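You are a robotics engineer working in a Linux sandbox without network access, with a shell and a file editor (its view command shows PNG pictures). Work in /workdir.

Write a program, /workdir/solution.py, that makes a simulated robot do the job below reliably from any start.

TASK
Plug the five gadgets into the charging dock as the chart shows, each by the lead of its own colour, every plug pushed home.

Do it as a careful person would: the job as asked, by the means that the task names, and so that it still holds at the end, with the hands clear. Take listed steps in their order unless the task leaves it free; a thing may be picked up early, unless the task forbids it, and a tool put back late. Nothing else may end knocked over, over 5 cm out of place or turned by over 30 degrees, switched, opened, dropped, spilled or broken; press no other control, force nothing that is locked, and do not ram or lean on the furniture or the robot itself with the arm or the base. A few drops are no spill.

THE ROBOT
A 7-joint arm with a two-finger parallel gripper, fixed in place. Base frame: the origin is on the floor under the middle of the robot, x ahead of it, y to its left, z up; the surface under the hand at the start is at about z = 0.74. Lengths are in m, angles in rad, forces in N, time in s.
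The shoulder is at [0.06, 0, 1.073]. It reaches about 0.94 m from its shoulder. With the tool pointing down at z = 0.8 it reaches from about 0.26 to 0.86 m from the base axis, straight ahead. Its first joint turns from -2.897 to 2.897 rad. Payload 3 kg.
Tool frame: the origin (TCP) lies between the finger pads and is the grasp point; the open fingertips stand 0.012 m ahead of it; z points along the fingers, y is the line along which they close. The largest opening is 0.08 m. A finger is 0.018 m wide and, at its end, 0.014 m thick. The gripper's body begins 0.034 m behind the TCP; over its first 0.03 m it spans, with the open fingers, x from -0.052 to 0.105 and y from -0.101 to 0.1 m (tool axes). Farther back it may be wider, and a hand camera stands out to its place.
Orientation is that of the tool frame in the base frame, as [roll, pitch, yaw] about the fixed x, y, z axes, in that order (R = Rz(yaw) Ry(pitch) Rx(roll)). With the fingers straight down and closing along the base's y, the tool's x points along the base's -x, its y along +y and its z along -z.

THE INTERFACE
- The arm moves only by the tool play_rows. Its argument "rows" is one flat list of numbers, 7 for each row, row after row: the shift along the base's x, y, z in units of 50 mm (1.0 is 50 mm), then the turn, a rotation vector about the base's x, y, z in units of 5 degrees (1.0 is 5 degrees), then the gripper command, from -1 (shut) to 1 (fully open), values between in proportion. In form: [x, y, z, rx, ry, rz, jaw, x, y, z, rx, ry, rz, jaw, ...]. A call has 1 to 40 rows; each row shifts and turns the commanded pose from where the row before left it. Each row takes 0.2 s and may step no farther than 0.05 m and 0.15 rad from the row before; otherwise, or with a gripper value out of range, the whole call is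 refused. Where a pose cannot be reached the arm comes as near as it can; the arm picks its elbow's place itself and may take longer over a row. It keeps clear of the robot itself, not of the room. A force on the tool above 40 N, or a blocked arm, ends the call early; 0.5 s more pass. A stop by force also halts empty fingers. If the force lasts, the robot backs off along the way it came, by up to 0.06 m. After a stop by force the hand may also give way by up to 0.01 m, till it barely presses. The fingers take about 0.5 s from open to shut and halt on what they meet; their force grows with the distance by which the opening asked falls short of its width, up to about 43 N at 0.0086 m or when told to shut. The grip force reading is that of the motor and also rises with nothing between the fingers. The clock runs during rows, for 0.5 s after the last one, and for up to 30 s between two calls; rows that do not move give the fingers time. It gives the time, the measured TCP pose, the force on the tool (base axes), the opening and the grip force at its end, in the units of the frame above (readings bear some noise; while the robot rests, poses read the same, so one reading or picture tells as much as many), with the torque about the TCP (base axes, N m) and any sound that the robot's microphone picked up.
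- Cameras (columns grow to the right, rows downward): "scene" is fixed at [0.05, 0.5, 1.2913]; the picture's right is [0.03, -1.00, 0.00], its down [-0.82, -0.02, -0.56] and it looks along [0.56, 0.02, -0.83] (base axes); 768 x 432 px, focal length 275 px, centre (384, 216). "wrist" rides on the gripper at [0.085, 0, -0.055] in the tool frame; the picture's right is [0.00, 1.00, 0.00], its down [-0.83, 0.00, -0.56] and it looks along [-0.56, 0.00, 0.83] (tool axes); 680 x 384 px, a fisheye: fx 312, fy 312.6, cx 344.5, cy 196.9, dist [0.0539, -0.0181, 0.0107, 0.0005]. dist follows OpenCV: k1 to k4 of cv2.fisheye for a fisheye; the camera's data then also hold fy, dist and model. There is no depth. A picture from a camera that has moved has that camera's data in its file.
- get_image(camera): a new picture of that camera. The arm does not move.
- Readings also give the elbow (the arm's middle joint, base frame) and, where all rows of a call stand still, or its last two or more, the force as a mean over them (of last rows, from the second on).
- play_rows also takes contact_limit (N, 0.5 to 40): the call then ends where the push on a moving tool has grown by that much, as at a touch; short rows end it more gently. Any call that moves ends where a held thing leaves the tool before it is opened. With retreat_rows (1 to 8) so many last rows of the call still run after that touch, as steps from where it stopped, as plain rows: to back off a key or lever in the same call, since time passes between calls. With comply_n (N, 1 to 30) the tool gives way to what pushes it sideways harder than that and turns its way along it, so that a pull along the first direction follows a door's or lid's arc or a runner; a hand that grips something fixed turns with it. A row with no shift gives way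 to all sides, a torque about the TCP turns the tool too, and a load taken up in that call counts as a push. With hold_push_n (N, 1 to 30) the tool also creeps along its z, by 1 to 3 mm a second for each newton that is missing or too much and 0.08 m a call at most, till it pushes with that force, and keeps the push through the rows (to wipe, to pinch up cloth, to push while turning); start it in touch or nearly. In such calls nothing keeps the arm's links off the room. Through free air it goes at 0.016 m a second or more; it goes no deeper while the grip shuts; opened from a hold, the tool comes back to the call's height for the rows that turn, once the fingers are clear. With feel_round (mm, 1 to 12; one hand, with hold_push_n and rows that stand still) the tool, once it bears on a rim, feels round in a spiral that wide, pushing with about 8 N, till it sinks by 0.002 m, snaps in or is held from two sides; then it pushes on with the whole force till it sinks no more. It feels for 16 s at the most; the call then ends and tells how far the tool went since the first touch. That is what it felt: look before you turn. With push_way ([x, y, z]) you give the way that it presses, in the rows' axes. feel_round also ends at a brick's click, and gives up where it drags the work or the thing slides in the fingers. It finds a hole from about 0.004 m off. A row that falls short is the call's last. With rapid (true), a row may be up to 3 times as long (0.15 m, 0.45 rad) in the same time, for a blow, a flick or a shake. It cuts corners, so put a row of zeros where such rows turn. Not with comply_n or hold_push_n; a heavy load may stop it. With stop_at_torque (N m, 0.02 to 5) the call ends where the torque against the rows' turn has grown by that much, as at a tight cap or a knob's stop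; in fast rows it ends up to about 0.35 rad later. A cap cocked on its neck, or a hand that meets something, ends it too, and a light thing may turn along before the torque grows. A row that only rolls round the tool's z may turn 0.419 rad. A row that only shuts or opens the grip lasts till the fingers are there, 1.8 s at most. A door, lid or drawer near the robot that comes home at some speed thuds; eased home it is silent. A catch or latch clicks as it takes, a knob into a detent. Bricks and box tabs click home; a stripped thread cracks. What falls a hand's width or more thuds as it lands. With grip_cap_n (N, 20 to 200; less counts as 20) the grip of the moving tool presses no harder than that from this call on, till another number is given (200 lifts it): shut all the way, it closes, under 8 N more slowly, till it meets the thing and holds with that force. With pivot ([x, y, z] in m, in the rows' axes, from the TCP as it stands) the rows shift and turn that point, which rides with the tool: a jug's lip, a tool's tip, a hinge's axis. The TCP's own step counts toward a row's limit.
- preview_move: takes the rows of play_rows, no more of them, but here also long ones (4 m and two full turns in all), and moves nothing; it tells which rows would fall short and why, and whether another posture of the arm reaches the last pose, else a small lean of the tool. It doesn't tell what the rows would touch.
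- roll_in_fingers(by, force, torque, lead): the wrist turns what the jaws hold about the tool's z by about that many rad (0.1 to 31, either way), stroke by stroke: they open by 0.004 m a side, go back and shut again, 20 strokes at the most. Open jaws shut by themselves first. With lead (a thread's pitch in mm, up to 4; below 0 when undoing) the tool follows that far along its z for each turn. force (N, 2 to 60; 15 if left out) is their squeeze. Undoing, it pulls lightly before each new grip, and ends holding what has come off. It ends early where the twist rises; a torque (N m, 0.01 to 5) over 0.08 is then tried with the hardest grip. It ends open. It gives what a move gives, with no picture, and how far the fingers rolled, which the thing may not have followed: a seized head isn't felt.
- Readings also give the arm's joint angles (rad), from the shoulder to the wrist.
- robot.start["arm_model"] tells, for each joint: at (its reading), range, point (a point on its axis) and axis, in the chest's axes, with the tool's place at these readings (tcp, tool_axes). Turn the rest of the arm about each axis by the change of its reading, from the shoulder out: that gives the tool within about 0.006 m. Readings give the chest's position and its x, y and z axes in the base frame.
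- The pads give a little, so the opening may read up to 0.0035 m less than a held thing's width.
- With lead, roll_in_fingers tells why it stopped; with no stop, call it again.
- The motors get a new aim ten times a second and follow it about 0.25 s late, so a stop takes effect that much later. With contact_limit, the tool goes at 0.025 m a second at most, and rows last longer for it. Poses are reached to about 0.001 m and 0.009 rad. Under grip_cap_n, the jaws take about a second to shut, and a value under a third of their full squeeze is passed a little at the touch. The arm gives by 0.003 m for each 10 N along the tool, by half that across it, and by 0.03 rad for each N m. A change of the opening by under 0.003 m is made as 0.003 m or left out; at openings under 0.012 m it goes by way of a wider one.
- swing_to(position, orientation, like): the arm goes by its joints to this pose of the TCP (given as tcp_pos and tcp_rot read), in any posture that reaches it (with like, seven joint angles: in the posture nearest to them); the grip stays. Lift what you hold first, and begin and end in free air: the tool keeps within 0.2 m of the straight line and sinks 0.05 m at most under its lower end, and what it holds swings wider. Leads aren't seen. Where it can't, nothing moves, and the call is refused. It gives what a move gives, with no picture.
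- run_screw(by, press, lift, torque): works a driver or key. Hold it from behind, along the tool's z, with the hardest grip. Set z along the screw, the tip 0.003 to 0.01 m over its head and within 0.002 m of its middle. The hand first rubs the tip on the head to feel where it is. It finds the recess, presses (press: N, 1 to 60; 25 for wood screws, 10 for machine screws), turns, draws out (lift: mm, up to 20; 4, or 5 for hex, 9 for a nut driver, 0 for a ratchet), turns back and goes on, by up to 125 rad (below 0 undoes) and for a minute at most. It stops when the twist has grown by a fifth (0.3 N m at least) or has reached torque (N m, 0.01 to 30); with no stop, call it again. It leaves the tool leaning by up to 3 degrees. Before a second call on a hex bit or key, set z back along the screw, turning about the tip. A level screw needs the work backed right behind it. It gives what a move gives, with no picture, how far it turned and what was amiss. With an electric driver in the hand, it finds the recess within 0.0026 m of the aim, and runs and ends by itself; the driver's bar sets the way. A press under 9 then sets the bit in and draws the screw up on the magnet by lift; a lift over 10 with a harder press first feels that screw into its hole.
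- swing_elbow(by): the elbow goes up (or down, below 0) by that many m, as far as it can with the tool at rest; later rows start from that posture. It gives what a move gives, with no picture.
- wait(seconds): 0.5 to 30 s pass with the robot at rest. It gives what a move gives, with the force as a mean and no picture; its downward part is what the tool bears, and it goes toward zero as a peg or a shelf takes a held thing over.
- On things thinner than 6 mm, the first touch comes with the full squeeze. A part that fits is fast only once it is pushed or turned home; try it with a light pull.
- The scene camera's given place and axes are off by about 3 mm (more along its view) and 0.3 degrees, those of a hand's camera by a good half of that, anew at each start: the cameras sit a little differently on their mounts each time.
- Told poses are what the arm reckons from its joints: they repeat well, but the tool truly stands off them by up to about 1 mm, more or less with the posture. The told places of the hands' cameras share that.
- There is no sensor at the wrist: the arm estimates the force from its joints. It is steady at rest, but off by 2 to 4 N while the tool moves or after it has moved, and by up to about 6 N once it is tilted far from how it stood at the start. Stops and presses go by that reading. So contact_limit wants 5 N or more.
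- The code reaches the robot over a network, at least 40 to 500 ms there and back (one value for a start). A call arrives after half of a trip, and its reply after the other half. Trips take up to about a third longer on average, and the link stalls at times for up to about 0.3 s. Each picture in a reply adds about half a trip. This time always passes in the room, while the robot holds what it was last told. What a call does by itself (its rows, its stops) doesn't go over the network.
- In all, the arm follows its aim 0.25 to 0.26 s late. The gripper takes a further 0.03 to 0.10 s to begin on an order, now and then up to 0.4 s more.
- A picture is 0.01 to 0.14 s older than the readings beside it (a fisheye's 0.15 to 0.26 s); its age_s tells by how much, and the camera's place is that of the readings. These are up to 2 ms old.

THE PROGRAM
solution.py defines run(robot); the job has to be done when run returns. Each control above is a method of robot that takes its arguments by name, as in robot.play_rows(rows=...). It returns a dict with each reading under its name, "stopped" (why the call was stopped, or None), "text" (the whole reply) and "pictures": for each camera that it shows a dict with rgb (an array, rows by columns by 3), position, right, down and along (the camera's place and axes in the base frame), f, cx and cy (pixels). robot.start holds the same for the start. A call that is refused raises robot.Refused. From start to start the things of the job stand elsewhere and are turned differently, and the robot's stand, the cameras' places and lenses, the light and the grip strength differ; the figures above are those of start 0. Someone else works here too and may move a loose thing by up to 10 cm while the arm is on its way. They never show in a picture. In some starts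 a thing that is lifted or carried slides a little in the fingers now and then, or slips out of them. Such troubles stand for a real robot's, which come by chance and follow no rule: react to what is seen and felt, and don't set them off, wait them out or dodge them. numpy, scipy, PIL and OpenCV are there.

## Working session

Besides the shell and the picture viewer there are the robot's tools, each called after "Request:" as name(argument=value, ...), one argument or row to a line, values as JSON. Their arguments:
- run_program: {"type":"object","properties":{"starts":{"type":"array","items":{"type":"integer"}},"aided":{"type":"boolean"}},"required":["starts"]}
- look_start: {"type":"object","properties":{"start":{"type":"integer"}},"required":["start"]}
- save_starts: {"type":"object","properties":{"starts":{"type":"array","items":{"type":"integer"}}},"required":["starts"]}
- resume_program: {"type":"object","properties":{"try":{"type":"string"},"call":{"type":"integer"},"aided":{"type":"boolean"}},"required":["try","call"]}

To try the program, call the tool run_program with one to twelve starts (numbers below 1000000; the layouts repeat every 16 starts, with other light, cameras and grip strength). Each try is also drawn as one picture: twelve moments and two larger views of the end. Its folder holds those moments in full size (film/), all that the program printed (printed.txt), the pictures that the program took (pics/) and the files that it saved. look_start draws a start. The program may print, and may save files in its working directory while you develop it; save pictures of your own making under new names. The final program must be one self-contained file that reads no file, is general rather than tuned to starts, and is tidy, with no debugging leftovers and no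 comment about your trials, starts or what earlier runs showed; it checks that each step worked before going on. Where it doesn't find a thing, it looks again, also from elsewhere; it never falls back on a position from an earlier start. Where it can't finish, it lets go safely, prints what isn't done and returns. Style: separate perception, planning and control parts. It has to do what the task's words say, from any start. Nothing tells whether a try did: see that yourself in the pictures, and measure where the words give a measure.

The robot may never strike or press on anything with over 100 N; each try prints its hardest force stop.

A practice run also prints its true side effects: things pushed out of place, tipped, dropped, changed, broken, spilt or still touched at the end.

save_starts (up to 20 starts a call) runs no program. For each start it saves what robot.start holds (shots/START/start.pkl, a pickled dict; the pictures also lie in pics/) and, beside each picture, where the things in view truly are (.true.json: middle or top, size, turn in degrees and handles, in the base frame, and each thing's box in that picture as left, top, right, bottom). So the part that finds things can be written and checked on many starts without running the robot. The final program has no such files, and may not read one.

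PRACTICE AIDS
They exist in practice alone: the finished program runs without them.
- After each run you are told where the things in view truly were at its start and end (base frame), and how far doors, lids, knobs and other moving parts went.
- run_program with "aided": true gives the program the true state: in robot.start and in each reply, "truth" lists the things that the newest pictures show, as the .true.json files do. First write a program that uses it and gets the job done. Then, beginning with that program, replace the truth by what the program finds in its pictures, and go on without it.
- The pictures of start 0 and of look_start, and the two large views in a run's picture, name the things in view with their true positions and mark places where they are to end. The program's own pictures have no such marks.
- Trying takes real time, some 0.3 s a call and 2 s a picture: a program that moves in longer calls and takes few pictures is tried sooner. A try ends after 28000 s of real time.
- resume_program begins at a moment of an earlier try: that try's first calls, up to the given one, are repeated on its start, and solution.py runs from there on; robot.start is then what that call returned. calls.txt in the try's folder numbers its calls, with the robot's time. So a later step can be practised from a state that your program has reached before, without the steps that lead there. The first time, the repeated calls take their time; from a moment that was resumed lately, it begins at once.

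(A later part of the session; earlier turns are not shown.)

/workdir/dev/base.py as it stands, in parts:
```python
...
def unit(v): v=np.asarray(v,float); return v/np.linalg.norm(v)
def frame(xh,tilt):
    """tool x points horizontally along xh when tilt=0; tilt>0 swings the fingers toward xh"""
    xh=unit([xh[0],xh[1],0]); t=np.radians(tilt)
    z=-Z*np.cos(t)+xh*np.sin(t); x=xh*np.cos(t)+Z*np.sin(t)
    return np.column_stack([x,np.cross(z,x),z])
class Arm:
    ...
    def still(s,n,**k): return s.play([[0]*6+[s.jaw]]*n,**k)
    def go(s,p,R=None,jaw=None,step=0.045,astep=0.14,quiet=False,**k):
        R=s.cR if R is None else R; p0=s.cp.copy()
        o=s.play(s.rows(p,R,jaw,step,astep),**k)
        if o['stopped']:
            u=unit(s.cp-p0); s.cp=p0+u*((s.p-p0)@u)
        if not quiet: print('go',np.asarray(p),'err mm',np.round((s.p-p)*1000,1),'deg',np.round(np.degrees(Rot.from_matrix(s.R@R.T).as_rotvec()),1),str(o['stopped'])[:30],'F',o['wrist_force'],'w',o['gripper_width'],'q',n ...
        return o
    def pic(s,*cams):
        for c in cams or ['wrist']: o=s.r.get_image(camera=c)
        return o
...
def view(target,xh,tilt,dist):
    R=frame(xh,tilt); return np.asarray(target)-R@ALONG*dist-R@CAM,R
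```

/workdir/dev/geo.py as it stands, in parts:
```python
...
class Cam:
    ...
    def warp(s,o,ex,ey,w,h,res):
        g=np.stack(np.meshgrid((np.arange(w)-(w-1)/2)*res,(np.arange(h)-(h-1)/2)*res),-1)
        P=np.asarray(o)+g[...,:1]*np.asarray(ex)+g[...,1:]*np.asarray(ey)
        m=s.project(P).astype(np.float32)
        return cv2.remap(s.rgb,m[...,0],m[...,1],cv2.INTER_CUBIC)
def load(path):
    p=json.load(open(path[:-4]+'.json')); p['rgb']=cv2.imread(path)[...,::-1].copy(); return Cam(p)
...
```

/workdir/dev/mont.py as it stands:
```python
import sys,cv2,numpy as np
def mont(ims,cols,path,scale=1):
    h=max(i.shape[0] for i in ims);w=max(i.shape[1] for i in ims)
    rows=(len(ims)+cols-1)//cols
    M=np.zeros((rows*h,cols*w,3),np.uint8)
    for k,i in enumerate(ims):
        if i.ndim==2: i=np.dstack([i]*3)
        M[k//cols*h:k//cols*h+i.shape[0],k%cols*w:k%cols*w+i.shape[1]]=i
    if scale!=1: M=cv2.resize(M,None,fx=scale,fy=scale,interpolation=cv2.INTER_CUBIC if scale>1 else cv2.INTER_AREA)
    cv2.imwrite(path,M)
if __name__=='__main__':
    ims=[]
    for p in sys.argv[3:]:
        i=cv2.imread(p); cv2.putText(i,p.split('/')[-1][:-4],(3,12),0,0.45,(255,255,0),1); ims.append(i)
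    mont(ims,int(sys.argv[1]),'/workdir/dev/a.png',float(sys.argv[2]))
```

```bash
cd /workdir; cut -c1-420 runs/012_start10/printed.txt | grep -v "^chest\|^elbow\|^gr\|^ft_"
```

```text
go [ 0.69 -0.14  0.99] err mm [0.  1.1 1.3] deg [0.  0.  0.3] None F [0.1, 2.4, 1.3] w 0.0318 q [ 2.   -0.69 -2.02  1.74 -0.68  1.16 -0.6 ] t 2.5
tilt 0 h 12.5 rot err 0.3 [ 2.12 -1.22 -2.17  1.59 -1.17  1.01 -2.02] [-0.23, -0.18, 0.16] [-1.6, 0.6, 1.2]
tilt 45 h 15.2 rot err 0.3 [ 2.21 -1.03 -2.36  1.87 -2.2   0.85 -1.05] [-0.47, -0.2, 0.5] [-3.0, 2.2, -0.4]
tilt 55 h 17.0 rot err 0.3 [ 2.24 -1.02 -2.38  1.92 -2.39  0.99 -0.87] [-0.33, 0.02, 0.2] [-1.2, 0.9, 0.2]
tilt 60 h 22.8 rot err 0.2 [ 2.26 -1.01 -2.38  1.94 -2.47  1.07 -0.81] [-0.33, -0.14, 0.01] [-0.5, 2.5, -0.1]
tilt 65 h 28.2 rot err 0.1 [ 2.28 -1.   -2.39  1.96 -2.53  1.15 -0.75] [-0.25, -0.02, 0.13] [1.4, 0.0, -0.4]
tilt 70 h 33.7 rot err 0.3 [ 2.3  -1.   -2.41  1.99 -2.6   1.24 -0.7 ] [-0.43, 0.07, 0.02] [0.0, 2.2, 0.3]
go [ 0.69 -0.14  0.89] err mm [ 0.6 -0.3 -0.1] deg [-0.1  0.2  0. ] None F [-0.3, -0.9, 1.0] w 0.0318 q [ 1.92 -1.12 -1.85  1.75 -1.15  1.25 -0.39] t 60.9
roll 0 h 12.6 rot err 0.2 [ 2.02 -1.29 -2.05  1.7  -1.32  1.07 -0.35] [-0.05, 0.02, 0.21] [-0.3, 0.2, 1.4]
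roll 15 h 19.7 rot err 0.4 [ 2.01 -1.19 -2.11  1.83 -1.58  0.93 -0.1 ] [0.03, 0.11, 0.17] [-0.6, -0.1, 1.0]
roll 25 h 24.1 rot err 0.2 [ 2.02 -1.13 -2.14  1.89 -1.82  0.89  0.1 ] [-0.07, 0.18, 0.42] [-0.2, -0.4, 1.3]
roll 35 h 27.5 rot err 0.1 [ 2.04 -1.1  -2.17  1.95 -2.04  0.92  0.3 ] [-0.32, -0.11, 0.16] [-0.5, 1.4, 0.4]
roll 50 h 49.6 rot err 0.1 [ 2.08 -1.02 -2.19  2.04 -2.31  1.04  0.56] [-0.05, 0.17, 0.03] [0.5, 1.5, 0.2]
roll -35 h 27.4 rot err 0.4 [ 2.23 -1.48 -1.98  1.1  -0.82  1.65 -0.72] [0.02, -0.19, 0.11] [-3.3, -0.4, 1.1]
tilt 50 roll 0 h 14.9 rot err 0.3 [ 2.1  -1.14 -2.23  1.91 -2.38  1.02 -1.04] [-0.25, -0.18, 0.2] [0.4, 1.0, -0.1]
tilt 50 roll 10 h 18.6 rot err 0.2 [ 2.03 -1.17 -2.2   1.92 -2.49  0.92 -0.91] [-0.23, -0.02, 0.47] [-1.9, 1.0, 0.2]
tilt 50 roll 20 h 23.7 rot err 0.3 [ 1.95 -1.22 -2.16  1.94 -2.63  0.85 -0.76] [-0.58, 0.01, -0.1] [0.3, 3.7, -0.7]
go [ 0.69 -0.14  0.89] err mm [0.6 1.8 0.4] deg [-0.1 -0.1  0.1] None F [0.4, -0.8, 0.2] w 0.0318 q [ 1.9  -1.22 -1.77  1.75 -1.26  1.32 -0.36] t 151.3
tilt 0 h 12.4 rot err 0.2 [ 2.09 -1.39 -1.98  1.59 -1.39  1.17 -0.32] [-0.29, -0.09, 0.43] [-0.9, 0.4, 1.8]
tilt -25 h 15.0 rot err 0.2 [ 1.9  -1.46 -2.01  1.74 -1.32  0.72 -0.45] [-0.06, -0.19, 0.25] [-1.1, 0.6, 0.8]
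tilt -35 h 15.3 rot err 0.3 [ 1.86 -1.47 -2.06  1.78 -1.2   0.51 -0.58] [0.08, -0.06, 0.07] [-1.6, 0.2, 0.2]
tilt -45 h 15.2 rot err 0.3 [ 1.82 -1.52 -2.09  1.82 -1.03  0.35 -0.79] [0.08, 0.05, 0.31] [-0.3, -1.4, 0.5]
tilt -55 h 14.5 rot err 0.2 [ 1.8  -1.55 -2.09  1.86 -0.69  0.23 -1.14] [-0.21, -0.22, 0.05] [-0.5, 0.6, 0.3]
go [ 0.69 -0.14  0.89] err mm [ 0.3 -1.2  0. ] deg [ 0.1  0.4 -0.3] None F [-0.8, -2.0, -0.6] w 0.0318 q [ 2.13 -0.77 -2.23  1.79 -0.73  0.97 -0.57] t 207.5
go [1.1 0.  0.9] err mm [-238.4  -81.    -5.9] deg [ 0.1  0.1 -0.2] None F [-0.8, 0.5, 0.6] w 0.0318 q [ 2.84 -1.34 -2.38  0.48 -0.74  1.45 -0.75] t 209.8
time: 209.8
tcp_pos: [0.8616, -0.081, 0.8941]
tcp_rot: [3.14, 0.0, -2.36]
wrist_force: [-0.8, 0.5, 0.6]
joint angles: [2.843, -1.337, -2.382, 0.483, -0.738, 1.449, -0.752]
out of reach, approached as far as the arm can: row 5 (row 5: joint 1 at its end (1 is at the shoulder); short by 0.036 m and 0.0 rad)
joints allow a turn about the tool's z of: [2.793, -2.793]
go [1.  0.  0.9] err mm [-237.9  -80.6   -5.5] deg [-0.  -0.   0.1] None F [0.0, 0.0, -0.1] w 0.0318 q [ 2.25 -1.09 -2.01  1.48 -1.02  1.23 -0.41] t 211.4
time: 211.4
tcp_pos: [0.7621, -0.0806, 0.8945]
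tcp_rot: [-3.141, 0.0, -2.354]
wrist_force: [0.0, 0.0, -0.1]
joint angles: [2.246, -1.091, -2.011, 1.475, -1.018, 1.232, -0.414]
joints allow a turn about the tool's z of: [2.793, -3.316]
would fall short: row 1 (row 1: joint 1 at its end (1 is at the shoulder); short by 0.9 m and 0.0 rad; no clear posture reaches the last pose from here)
{'stopped': None, 'text': 'every row is in reach', 'every row is in reach': '', 'truth': [{'name': 'red lead', 'centre': [0.222, 0.541, 0.744], 'corners': [[0.226, 0.622, 0.742], [0.198, 0.451, 0.744], [0.207, 0.441, 0.744], [0.253, 0.619, 0.742]], 'top_z': 0.747}, {'name': 'wide red plug', 'centre': [0.223, 0.428, 0.744], 'size': [0.009, 0.016, 0.046], 'yaw': -73.0, 'tilt': 90, 'foot_top_z': [0.74, 0.749]}, {'name':
```

```bash
cd /workdir; tail -1 runs/010_start0/calls.txt; cat > dev/e9.py <<'EOF'
def run(robot):
    a=Arm(robot); a.jaw=-0.3
    n=unit([1,1,0]); d=unit([1,-1,0]); S=np.array([0.4738,0.502,0.7736])
    def tr(o):
        print([{k:v for k,v in t.items() if k!='size'} for t in o['truth'] if 'blue' in t['name'] and 'wide' not in t['name']])
    P=np.array([0.375,0.461,0.747]); u=unit([-0.06,-1,0]); v=np.cross(u,Z)
    a.go(P+Z*0.2,frame(-n,0))
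    for xh,t in [(u,30),(v,0),(d,0)]:
        p,R=view(P,xh,t,0.15); a.go(p+Z*0.05,R,quiet=True); a.go(p,R,quiet=True); a.still(2); a.pic()
    a.go(P+Z*0.12,frame(u,0))
    a.go(P+Z*0.05-u*0.003,frame(u,0)); a.pic()
    a.go([a.cp[0],a.cp[1],0.7535],step=0.01); a.pic()
    a.go(a.cp,jaw=-1); print(a.still(3)['gripper_width']); tr(a.pic())
    a.go(a.cp+Z*0.02,step=0.01); tr(a.pic())
    T=S-0.11*n-0.05*d; T[2]=0.7535
    a.go(T+Z*0.02,frame(d,0),step=0.01,astep=0.07)
    a.go(T,step=0.01); tr(a.pic())
    a.go(T,jaw=-0.4); a.still(3); tr(a.pic())
    a.go(T+Z*0.08,step=0.01); tr(a.pic())
    a.go(T+Z*0.2,frame(-n,0)); tr(a.pic('scene','wrist'))
EOF
cat dev/base.py dev/e9.py > solution.py
```

```text
145 200.8 s get_image
```

Request:
resume_program(
  try="010_start0",
  call=145,
  aided=true,
)

```text
start 0: the program ran to its end; ended at 243 s after 34 calls; force stops 0; side effects: none; picture: runs/013_start0/film.png
truly, at the start (base frame, m): red lead middle [0.278, 0.75, 0.742]; wide red plug middle [0.317, 0.641, 0.744], turned 37.0 degrees; small red plug middle [0.354, 0.662, 0.745], turned -69.0 degrees; green lead middle [0.581, 0.187, 0.742]; wide green plug middle [0.497, 0.266, 0.744], turned -110.0 degrees; small green plug middle [0.532, 0.29, 0.744], turned 124.0 degrees; blue lead middle [0.259, 0.536, 0.743]; wide blue plug middle [0.318, 0.437, 0.744], turned 20.0 degrees; small blue plug middle [0.348, 0.467, 0.744], turned -56.0 degrees; pink lead middle [0.187, 0.64, 0.742]; wide pink plug middle [0.267, 0.556, 0.744], turned -26.0 degrees; small pink plug middle [0.291, 0.591, 0.744], turned -36.0 degrees; yellow lead middle [0.561, 0.315, 0.742]; wide yellow plug middle [0.45, 0.351, 0.744], turned 142.0 degrees; small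 yellow plug middle [0.474, 0.385, 0.744], turned 143.0 degrees; music player middle [0.529, 0.557, 0.798], turned -45.0 degrees
truly, at the end (base frame, m): red lead middle [0.278, 0.75, 0.742]; wide red plug middle [0.317, 0.641, 0.744], turned 37.0 degrees; small red plug middle [0.354, 0.662, 0.745], turned -69.0 degrees; green lead middle [0.581, 0.187, 0.742]; wide green plug middle [0.497, 0.266, 0.744], turned -110.0 degrees; small green plug middle [0.532, 0.29, 0.744], turned 124.0 degrees; blue lead middle [0.41, 0.565, 0.782]; wide blue plug middle [0.473, 0.502, 0.785], turned 45.0 degrees; small blue plug middle [0.361, 0.456, 0.747], turned 179.0 degrees; pink lead middle [0.187, 0.64, 0.742]; wide pink plug middle [0.267, 0.556, 0.744], turned -39.0 degrees; small pink plug middle [0.291, 0.591, 0.744], turned -36.0 degrees; yellow lead middle [0.561, 0.315, 0.742]; wide yellow plug middle [0.45, 0.351, 0.744], turned 142.0 degrees; small yellow plug middle [0.474, 0.385, 0.744], turned 143.0 degrees; music player middle [0.529, 0.557, 0.798], turned -45.0 degrees
 blue plug', 'centre': [0.375, 0.46, 0.747], 'yaw': 177.0, 'tilt': 87, 'foot_top_z': [0.74, 0.754]}]
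go [0.3752 0.464  0.7735] err mm [0.3 0.  2.1] deg [0.1 0.2 0. ] None F [-1.0, -0.3, 1.4] w 0.007 q [ 0.63  0.59  0.31  2.14 -0.38  0.46 -0.27] t 229.6
[{'name': 'blue lead', 'centre': [0.415, 0.567, 0.787], 'corners': [[0.401, 0.637, 0.785], [0.376, 0.478, 0.768], [0.474, 0.502, 0.806], [0.404, 0.637, 0.772]], 'top_z': 0.83}, {'name': 'small blue plug', 'centre': [0.375, 0.461, 0.767], 'yaw': 177.0, 'tilt': 87, 'foot_top_z': [0.76, 0.774]}]
go [0.3607 0.4596 0.7735] err mm [-0.1  0.2  2.2] deg [-0.2  0.2 -0.1] None F [-0.8, 0.7, 1.1] w 0.007 q [ 0.48  0.61  0.47  2.16 -0.58  0.5  -0.96] t 233.1
go [0.3607 0.4596 0.7535] err mm [0.7 0.3 2. ] deg [-0.1  0.1 -0.2] None F [0.2, -0.3, 2.1] w 0.007 q [ 0.5   0.66  0.43  2.14 -0.61  0.47 -0.94] t 234.3
[{'name': 'blue lead', 'centre': [0.392, 0.557, 0.782], 'corners': [[0.334, 0.508, 0.746], [0.351, 0.47, 0.748], [0.473, 0.502, 0.806], [0.381, 0.624, 0.778]], 'top_z': 0.829}, {'name': 'small blue plug', 'centre': [0.363, 0.458, 0.747], 'yaw': -135.0, 'tilt': 87, 'foot_top_z': [0.74, 0.754]}]
go [0.3607 0.4596 0.7535] err mm [0.7 0.  1.8] deg [-0.2  0.2 -0.2] None F [0.1, -0.3, 2.1] w 0.024 q [ 0.5   0.66  0.43  2.14 -0.61  0.47 -0.94] t 235.6
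[{'name': 'blue lead', 'centre': [0.409, 0.565, 0.782], 'corners': [[0.401, 0.635, 0.783], [0.361, 0.474, 0.746], [0.473, 0.502, 0.806], [0.401, 0.635, 0.779]], 'top_z': 0.829}, {'name': 'small blue plug', 'centre': [0.362, 0.457, 0.746], 'yaw': -176.0, 'tilt': 90, 'foot_top_z': [0.74, 0.752]}]
go [0.3607 0.4596 0.8335] err mm [0.3 0.4 1.8] deg [-0.1  0.1 -0.1] None F [-0.9, -1.1, 0.1] w 0.024 q [ 0.39  0.48  0.58  2.2  -0.47  0.59 -1.04] t 239.3
[{'name': 'blue lead', 'centre': [0.41, 0.565, 0.782], 'corners': [[0.403, 0.635, 0.782], [0.361, 0.474, 0.747], [0.473, 0.502, 0.806], [0.403, 0.636, 0.778]], 'top_z': 0.829}, {'name': 'small blue plug', 'centre': [0.361, 0.456, 0.747], 'yaw': 179.0, 'tilt': 89, 'foot_top_z': [0.74, 0.753]}]
go [0.3607 0.4596 0.9535] err mm [0.1 0.4 1.7] deg [ 0.2  0.1 -0.2] None F [-0.8, 1.1, 0.3] w 0.024 q [ 0.53  0.17  0.47  2.2  -0.1   0.79  0.28] t 242.5
[{'name': 'blue lead', 'centre': [0.41, 0.565, 0.782], 'corners': [[0.403, 0.635, 0.782], [0.361, 0.474, 0.747], [0.473, 0.502, 0.806], [0.403, 0.636, 0.778]], 'top_z': 0.829}, {'name': 'small blue plug', 'centre': [0.361, 0.456, 0.747], 'yaw': 179.0, 'tilt': 89, 'foot_top_z': [0.74, 0.753]}]
```

```bash
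cd /workdir/runs/013_start0/pics; ls *.png | tr '\n' ' '; python3 ../../../dev/mont.py 3 0.85 $(ls *wrist.png | sed -n '1,3p;5,6p;8,11p')
```

```text
180_scene.png 185_wrist.png 190_wrist.png 194_wrist.png 198_wrist.png 200_wrist.png 203_wrist.png 205_wrist.png 208_wrist.png 212_wrist.png 214_wrist.png 216_scene.png 217_wrist.png 
```

View /workdir/dev/a.png

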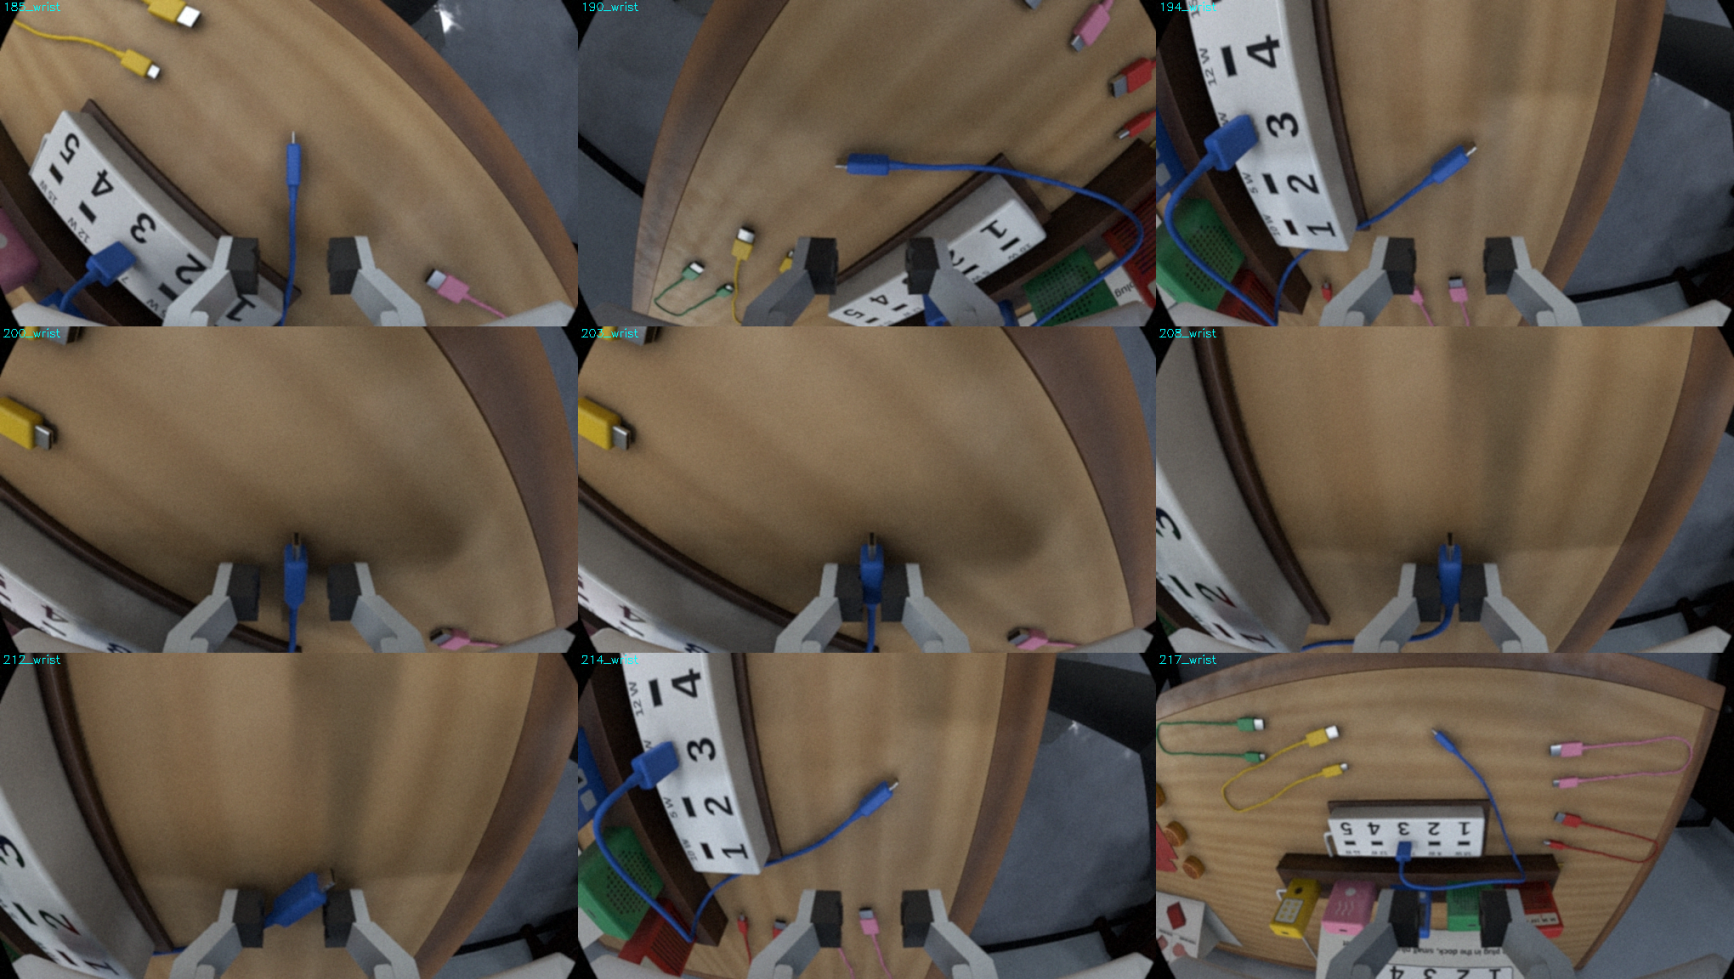

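```bash
cd /workdir/dev && cat > m6.py <<'EOF'
from geo import *
from mont import mont
import json
# rough dock search: white top with five slots and five digits
def template(res):
    w,h=int(0.2/res),int(0.2/res); t=np.zeros((h,w),np.float32); m=np.zeros((h,w),np.float32)
    X,Y=np.meshgrid((np.arange(w)-(w-1)/2)*res,-(np.arange(h)-(h-1)/2)*res)
    top=(abs(X)<0.088)&(Y>-0.034)&(Y<0.020); t[top]=1
    for i in range(-2,3):
        t[(abs(X-i*0.034)<0.0066)&(abs(Y)<0.0028)]=0
        t[(abs(X-i*0.034)<0.005)&(abs(Y+0.021)<0.009)]=0.4
    m[(abs(X)<0.097)&(Y>-0.043)&(Y<0.029)]=1
    return (t-t[m>0].mean())*m,m
res=0.002; T,M=template(res)
out={}
ims=[]
for s in range(16):
    best=[]
    for cn in ['wrist','scene']:
        c=load(f'../shots/{s}/pics/000_{cn}.png')
        O=np.array([0.4,0.3,0.7736])
        im=c.warp(O,[1,0,0],[0,-1,0],500,600,res).astype(np.float32)
        g=np.log(im.min(2).clip(0)+15)
        b=(-1,)
        for yaw in range(-180,180,3):
            A=cv2.getRotationMatrix2D(((T.shape[1]-1)/2,(T.shape[0]-1)/2),yaw,1)
            t=cv2.warpAffine(T,A,T.shape[::-1]); m=cv2.warpAffine(M,A,T.shape[::-1]); N=m.sum()
            num=cv2.matchTemplate(g,t,cv2.TM_CCORR); s1=cv2.matchTemplate(g,m,cv2.TM_CCORR); s2=cv2.matchTemplate(g*g,m,cv2.TM_CCORR)
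            r=num/np.sqrt((np.maximum(s2-s1*s1/N,0)+N*0.01)*(t*t).sum())
            _,v,_,(i,j)=cv2.minMaxLoc(r)
            if v>b[0]: b=(v,yaw,O[0]+(i+49.5-249.5)*res,O[1]-(j+49.5-299.5)*res)
        best.append(b)
    print(s,np.round(best,3).tolist())
    out[s]=best
pickle.dump(out,open('dock16.pkl','wb'))
EOF
time python3 m6.py
```

```text
0 [[0.755, -45.0, 0.472, 0.5], [0.703, -45.0, 0.478, 0.498]]
1 [[0.653, -45.0, 0.368, 0.534], [0.594, -48.0, 0.366, 0.55]]
2 [[0.643, -42.0, 0.402, 0.566], [0.638, -48.0, 0.402, 0.58]]
3 [[0.603, -150.0, 0.778, 0.726], [0.784, -45.0, 0.476, 0.57]]
4 [[0.686, -45.0, 0.366, 0.534], [0.687, -42.0, 0.36, 0.54]]
5 [[0.716, -45.0, 0.47, 0.57], [0.807, -45.0, 0.476, 0.568]]
6 [[0.66, -42.0, 0.368, 0.536], [0.685, -48.0, 0.364, 0.54]]
7 [[0.717, -42.0, 0.502, 0.462], [0.675, -45.0, 0.504, 0.466]]
8 [[0.645, -42.0, 0.51, 0.462], [0.794, -45.0, 0.512, 0.466]]
9 [[0.731, -45.0, 0.508, 0.536], [0.711, -48.0, 0.506, 0.538]]
10 [[0.672, -45.0, 0.366, 0.468], [0.723, -45.0, 0.37, 0.468]]
11 [[0.658, -42.0, 0.362, 0.532], [0.778, -45.0, 0.372, 0.532]]
12 [[0.64, -42.0, 0.476, 0.57], [0.636, -48.0, 0.472, 0.574]]
13 [[0.702, -45.0, 0.468, 0.362], [0.742, -45.0, 0.476, 0.362]]
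14 [[0.73, -48.0, 0.368, 0.464], [0.773, -45.0, 0.37, 0.464]]
15 [[0.714, -90.0, 0.634, -0.078], [0.666, -90.0, 0.652, -0.092]]
real	0m55.882s
user	0m54.550s
sys	0m0.796s
```

```bash
cd /workdir; ls; ls dev; ls runs; cat dev/base.py; cat dev/geo.py
```

```text
dev
pics
runs
shots
solution.py
start0
a.png
b.png
base.py
cal0.npy
dock16.pkl
e1.py
e2.py
e3.py
e4.py
e5.py
e6.py
e7.py
e8.py
e9.py
geo.py
m1.py
m2.py
m3.py
m4.py
m5.py
m6.py
mont.py
sc0.png
sc1.png
sc2.png
sc3.png
wr0.png
wr1.png
wr2.png
wr3.png
002_start0
003_start0
004_start0
005_start0
006_start0
007_start16
008_start0
009_start0
010_start0
011_start10
012_start10
013_start0
import numpy as np, cv2, pickle, time
from scipy.spatial.transform import Rotation as Rot
np.set_printoptions(precision=4,suppress=True,linewidth=200)
Z=np.array([0,0,1.])
def unit(v): v=np.asarray(v,float); return v/np.linalg.norm(v)
def frame(xh,tilt):
    """tool x points horizontally along xh when tilt=0; tilt>0 swings the fingers toward xh"""
    xh=unit([xh[0],xh[1],0]); t=np.radians(tilt)
    z=-Z*np.cos(t)+xh*np.sin(t); x=xh*np.cos(t)+Z*np.sin(t)
    return np.column_stack([x,np.cross(z,x),z])
class Arm:
    def __init__(s,robot):
        s.r=robot; s.jaw=1; s.take(robot.start); s.sync()
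    def sync(s): s.cp=s.p.copy(); s.cR=s.R.copy()
    def take(s,o):
        s.o=o; s.p=np.array(o['tcp_pos']); s.R=Rot.from_euler('xyz',o['tcp_rot']).as_matrix(); return o
    def rows(s,p,R,jaw=None,step=0.045,astep=0.14):
        if jaw is not None: s.jaw=jaw
        d=np.asarray(p)-s.cp; w=Rot.from_matrix(R@s.cR.T).as_rotvec()
        n=int(max(1,np.ceil(np.linalg.norm(d)/step),np.ceil(np.linalg.norm(w)/astep)))
        s.cp=np.array(p,float); s.cR=R.copy()
        return [list(d/n/0.05)+list(np.degrees(w)/n/5)+[s.jaw]]*n
    def play(s,rows,**k):
        for i in range(0,len(rows),40):
            o=s.take(s.r.play_rows(rows=[float(v) for r in rows[i:i+40] for v in r],**k))
        return o
    def still(s,n,**k): return s.play([[0]*6+[s.jaw]]*n,**k)
    def go(s,p,R=None,jaw=None,step=0.045,astep=0.14,quiet=False,**k):
        R=s.cR if R is None else R; p0=s.cp.copy()
        o=s.play(s.rows(p,R,jaw,step,astep),**k)
        if o['stopped']:
            u=unit(s.cp-p0); s.cp=p0+u*((s.p-p0)@u)
        if not quiet: print('go',np.asarray(p),'err mm',np.round((s.p-p)*1000,1),'deg',np.round(np.degrees(Rot.from_matrix(s.R@R.T).as_rotvec()),1),str(o['stopped'])[:30],'F',o['wrist_force'],'w',o['gripper_width'],'q',np.round(o['joint angles'],2),'t',o['time'])
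        return o
    def pic(s,*cams):
        for c in cams or ['wrist']: o=s.r.get_image(camera=c)
        return o
CAM=np.array([0.085,0,-0.055]); ALONG=unit([-0.562,0,0.827])
def view(target,xh,tilt,dist):
    R=frame(xh,tilt); return np.asarray(target)-R@ALONG*dist-R@CAM,R
import numpy as np, cv2, json, pickle
from scipy.spatial.transform import Rotation as Rot
np.set_printoptions(precision=4,suppress=True,linewidth=200)
class Cam:
    def __init__(s,p):
        s.rgb=p.get('rgb'); s.pos=np.array(p['position'],float)
        R=np.array([p['right'],p['down'],p['along']],float)
        u,_,vt=np.linalg.svd(R); s.R=u@vt
        s.f=np.array([p['f'],p.get('fy',p['f'])]); s.c=np.array([p['cx'],p['cy']])
        s.k=np.array(p['dist']) if p.get('model')=='fisheye' else None
    def project(s,P):
        q=(np.asarray(P,float)-s.pos)@s.R.T
        if s.k is None: return q[...,:2]/q[...,2:]*s.f+s.c
        r=np.hypot(q[...,0],q[...,1]); t=np.arctan2(r,q[...,2]); t2=t*t
        d=t*(1+t2*(s.k[0]+t2*(s.k[1]+t2*(s.k[2]+t2*s.k[3]))))
        return q[...,:2]*(d/np.maximum(r,1e-12))[...,None]*s.f+s.c
    def ray(s,px):
        m=(np.asarray(px,float)-s.c)/s.f
        if s.k is None:
            q=np.concatenate([m,np.ones(m.shape[:-1]+(1,))],-1)
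        else:
            d=np.hypot(m[...,0],m[...,1]); t=d.copy()
            for _ in range(12):
                t2=t*t; t=d/(1+t2*(s.k[0]+t2*(s.k[1]+t2*(s.k[2]+t2*s.k[3]))))
            q=np.concatenate([m*(np.sin(t)/np.maximum(d,1e-12))[...,None],np.cos(t)[...,None]],-1)
        q=q@s.R; return q/np.linalg.norm(q,axis=-1,keepdims=True)
    def onz(s,px,z):
        d=s.ray(px); return s.pos+d*((z-s.pos[2])/d[...,2])[...,None]
    def warp(s,o,ex,ey,w,h,res):
        g=np.stack(np.meshgrid((np.arange(w)-(w-1)/2)*res,(np.arange(h)-(h-1)/2)*res),-1)
        P=np.asarray(o)+g[...,:1]*np.asarray(ex)+g[...,1:]*np.asarray(ey)
        m=s.project(P).astype(np.float32)
        return cv2.remap(s.rgb,m[...,0],m[...,1],cv2.INTER_CUBIC)
def load(path):
    p=json.load(open(path[:-4]+'.json')); p['rgb']=cv2.imread(path)[...,::-1].copy(); return Cam(p)
def save(path,im): cv2.imwrite(path,np.ascontiguousarray(im[...,::-1]) if im.ndim==3 else im)
def tri(cams,pxs):
    A=np.zeros((3,3));b=np.zeros(3)
    for c,p in zip(cams,pxs):
        d=c.ray(p);M=np.eye(3)-np.outer(d,d);A+=M;b+=M@c.pos
    return np.linalg.solve(A,b)
```

View /workdir/start0/pics/000_scene.png

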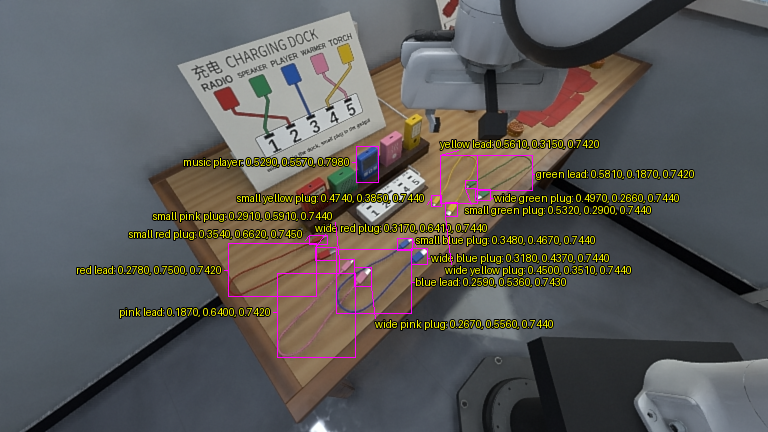

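View /workdir/start0/pics/000_wrist.png

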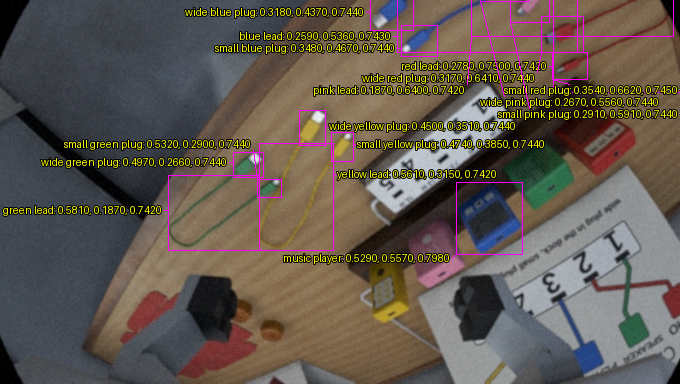

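```bash
cd /workdir; python3 -c "
import pickle
s=pickle.load(open('shots/0/start.pkl','rb'))
print(s.keys()); import pprint; pprint.pprint(s['arm_model'])
"; for r in 004_start0 010_start0 013_start0; do ls -la --time-style=full-iso runs/$r | head -12; tail -2 runs/$r/calls.txt | cut -c1-200; done; cat dev/e9.py; cat dev/m6.py
```

```text
dict_keys(['stopped', 'text', 'time', 'tcp_pos', 'tcp_rot', 'wrist_force', 'ft_torque', 'gripper_width', 'grasp_force', 'joint angles', 'elbow', 'chest position', 'chest axes', 'pictures', 'arm_model'])
{'at': [0.83881, -0.03368, 0.011, 2.23612, 0.00035, 0.93934, 0.8498],
 'axis': [[0.0, 0.0, 1.0],
          [-0.7438, 0.6684, 0.0],
          [-0.0226, -0.0251, 0.9994],
          [-0.7512, 0.6601, -0.0004],
          [0.533, 0.6062, -0.5904],
          [-0.751, 0.6603, 0.0],
          [0.0, 0.0, -1.0]],
 'point': [[0.06, 0.0, 0.0],
           [0.06, 0.0, 0.0],
           [0.0529, -0.0079, 0.3158],
           [0.1073, 0.054, 0.3186],
           [0.3441, 0.3234, 0.1585],
           [0.3441, 0.3234, 0.1585],
           [0.4022, 0.3895, 0.0515]],
 'range': [[-2.86234, 2.86234],
           [-1.72788, 1.72788],
           [-2.86234, 2.86234],
           [0.10472, 3.03687],
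           [-2.86234, 2.86234],
           [-0.57596, 3.12414],
           [-3.64774, 2.07694]],
 'slides': [False, False, False, False, False, False, False],
 'tcp': [0.4022, 0.3895, -0.0485],
 'tool_axes': [[-1.0, 0.0001, 0.0], [0.0001, 1.0, 0.0], [0.0, 0.0, -1.0]]}
total 1228
drwxr-xr-x  4 agent agent    4096 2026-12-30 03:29:55.620627227 +0000 .
drwxr-xr-x 14 agent agent    4096 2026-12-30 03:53:31.596563637 +0000 ..
-rw-r--r--  1 agent agent    1089 1970-01-01 00:00:00.000000000 +0000 calls.txt
drwxr-xr-x  2 agent agent    4096 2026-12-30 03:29:55.612627227 +0000 film
-rw-r--r--  1 agent agent 1220827 1970-01-01 00:00:00.000000000 +0000 film.png
drwxr-xr-x  2 agent agent    4096 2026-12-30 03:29:38.281997730 +0000 pics
-rw-r--r--  1 agent agent    4523 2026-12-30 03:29:37.479103753 +0000 printed.txt
-rw-r--r--  1 agent agent    2874 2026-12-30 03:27:54.717178471 +0000 solution.py
55 66.5 s play_rows
56 66.6 s get_image
total 1336
drwxr-xr-x  4 agent agent    4096 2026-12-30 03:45:56.368584081 +0000 .
drwxr-xr-x 14 agent agent    4096 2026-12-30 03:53:31.596563637 +0000 ..
-rw-r--r--  1 agent agent    2984 1970-01-01 00:00:00.000000000 +0000 calls.txt
drwxr-xr-x  2 agent agent    4096 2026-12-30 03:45:56.332584082 +0000 film
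-rw-r--r--  1 agent agent 1336108 1970-01-01 00:00:00.000000000 +0000 film.png
drwxr-xr-x  2 agent agent    4096 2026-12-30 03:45:48.929390338 +0000 pics
-rw-r--r--  1 agent agent    2187 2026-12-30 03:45:48.976584413 +0000 printed.txt
-rw-r--r--  1 agent agent    2715 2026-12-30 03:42:18.148593881 +0000 solution.py
144 200.6 s get_image
145 200.8 s get_image
total 1144
drwxr-xr-x  4 agent agent    4096 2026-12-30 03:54:33.776560844 +0000 .
drwxr-xr-x 14 agent agent    4096 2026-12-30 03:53:31.596563637 +0000 ..
-rw-r--r--  1 agent agent    3732 1970-01-01 00:00:00.000000000 +0000 calls.txt
drwxr-xr-x  2 agent agent    4096 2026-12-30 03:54:33.760560845 +0000 film
-rw-r--r--  1 agent agent 1140283 1970-01-01 00:00:00.000000000 +0000 film.png
drwxr-xr-x  2 agent agent    4096 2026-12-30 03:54:23.276561316 +0000 pics
-rw-r--r--  1 agent agent    3471 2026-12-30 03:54:23.296561315 +0000 printed.txt
-rw-r--r--  1 agent agent    3180 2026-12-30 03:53:31.610692831 +0000 solution.py
178 242.7 s get_image
179 242.9 s get_image
def run(robot):
    a=Arm(robot); a.jaw=-0.3
    n=unit([1,1,0]); d=unit([1,-1,0]); S=np.array([0.4738,0.502,0.7736])
    def tr(o):
        print([{k:v for k,v in t.items() if k!='size'} for t in o['truth'] if 'blue' in t['name'] and 'wide' not in t['name']])
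    P=np.array([0.375,0.461,0.747]); u=unit([-0.06,-1,0]); v=np.cross(u,Z)
    a.go(P+Z*0.2,frame(-n,0))
    for xh,t in [(u,30),(v,0),(d,0)]:
        p,R=view(P,xh,t,0.15); a.go(p+Z*0.05,R,quiet=True); a.go(p,R,quiet=True); a.still(2); a.pic()
    a.go(P+Z*0.12,frame(u,0))
    a.go(P+Z*0.05-u*0.003,frame(u,0)); a.pic()
    a.go([a.cp[0],a.cp[1],0.7535],step=0.01); a.pic()
    a.go(a.cp,jaw=-1); print(a.still(3)['gripper_width']); tr(a.pic())
    a.go(a.cp+Z*0.02,step=0.01); tr(a.pic())
    T=S-0.11*n-0.05*d; T[2]=0.7535
    a.go(T+Z*0.02,frame(d,0),step=0.01,astep=0.07)
    a.go(T,step=0.01); tr(a.pic())
    a.go(T,jaw=-0.4); a.still(3); tr(a.pic())
    a.go(T+Z*0.08,step=0.01); tr(a.pic())
    a.go(T+Z*0.2,frame(-n,0)); tr(a.pic('scene','wrist'))
from geo import *
from mont import mont
import json
# rough dock search: white top with five slots and five digits
def template(res):
    w,h=int(0.2/res),int(0.2/res); t=np.zeros((h,w),np.float32); m=np.zeros((h,w),np.float32)
    X,Y=np.meshgrid((np.arange(w)-(w-1)/2)*res,-(np.arange(h)-(h-1)/2)*res)
    top=(abs(X)<0.088)&(Y>-0.034)&(Y<0.020); t[top]=1
    for i in range(-2,3):
        t[(abs(X-i*0.034)<0.0066)&(abs(Y)<0.0028)]=0
        t[(abs(X-i*0.034)<0.005)&(abs(Y+0.021)<0.009)]=0.4
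    m[(abs(X)<0.097)&(Y>-0.043)&(Y<0.029)]=1
    return (t-t[m>0].mean())*m,m
res=0.002; T,M=template(res)
out={}
ims=[]
for s in range(16):
    best=[]
    for cn in ['wrist','scene']:
        c=load(f'../shots/{s}/pics/000_{cn}.png')
        O=np.array([0.4,0.3,0.7736])
        im=c.warp(O,[1,0,0],[0,-1,0],500,600,res).astype(np.float32)
        g=np.log(im.min(2).clip(0)+15)
        b=(-1,)
        for yaw in range(-180,180,3):
            A=cv2.getRotationMatrix2D(((T.shape[1]-1)/2,(T.shape[0]-1)/2),yaw,1)
            t=cv2.warpAffine(T,A,T.shape[::-1]); m=cv2.warpAffine(M,A,T.shape[::-1]); N=m.sum()
            num=cv2.matchTemplate(g,t,cv2.TM_CCORR); s1=cv2.matchTemplate(g,m,cv2.TM_CCORR); s2=cv2.matchTemplate(g*g,m,cv2.TM_CCORR)
            r=num/np.sqrt((np.maximum(s2-s1*s1/N,0)+N*0.01)*(t*t).sum())
            _,v,_,(i,j)=cv2.minMaxLoc(r)
            if v>b[0]: b=(v,yaw,O[0]+(i+49.5-249.5)*res,O[1]-(j+49.5-299.5)*res)
        best.append(b)
    print(s,np.round(best,3).tolist())
    out[s]=best
pickle.dump(out,open('dock16.pkl','wb'))
```

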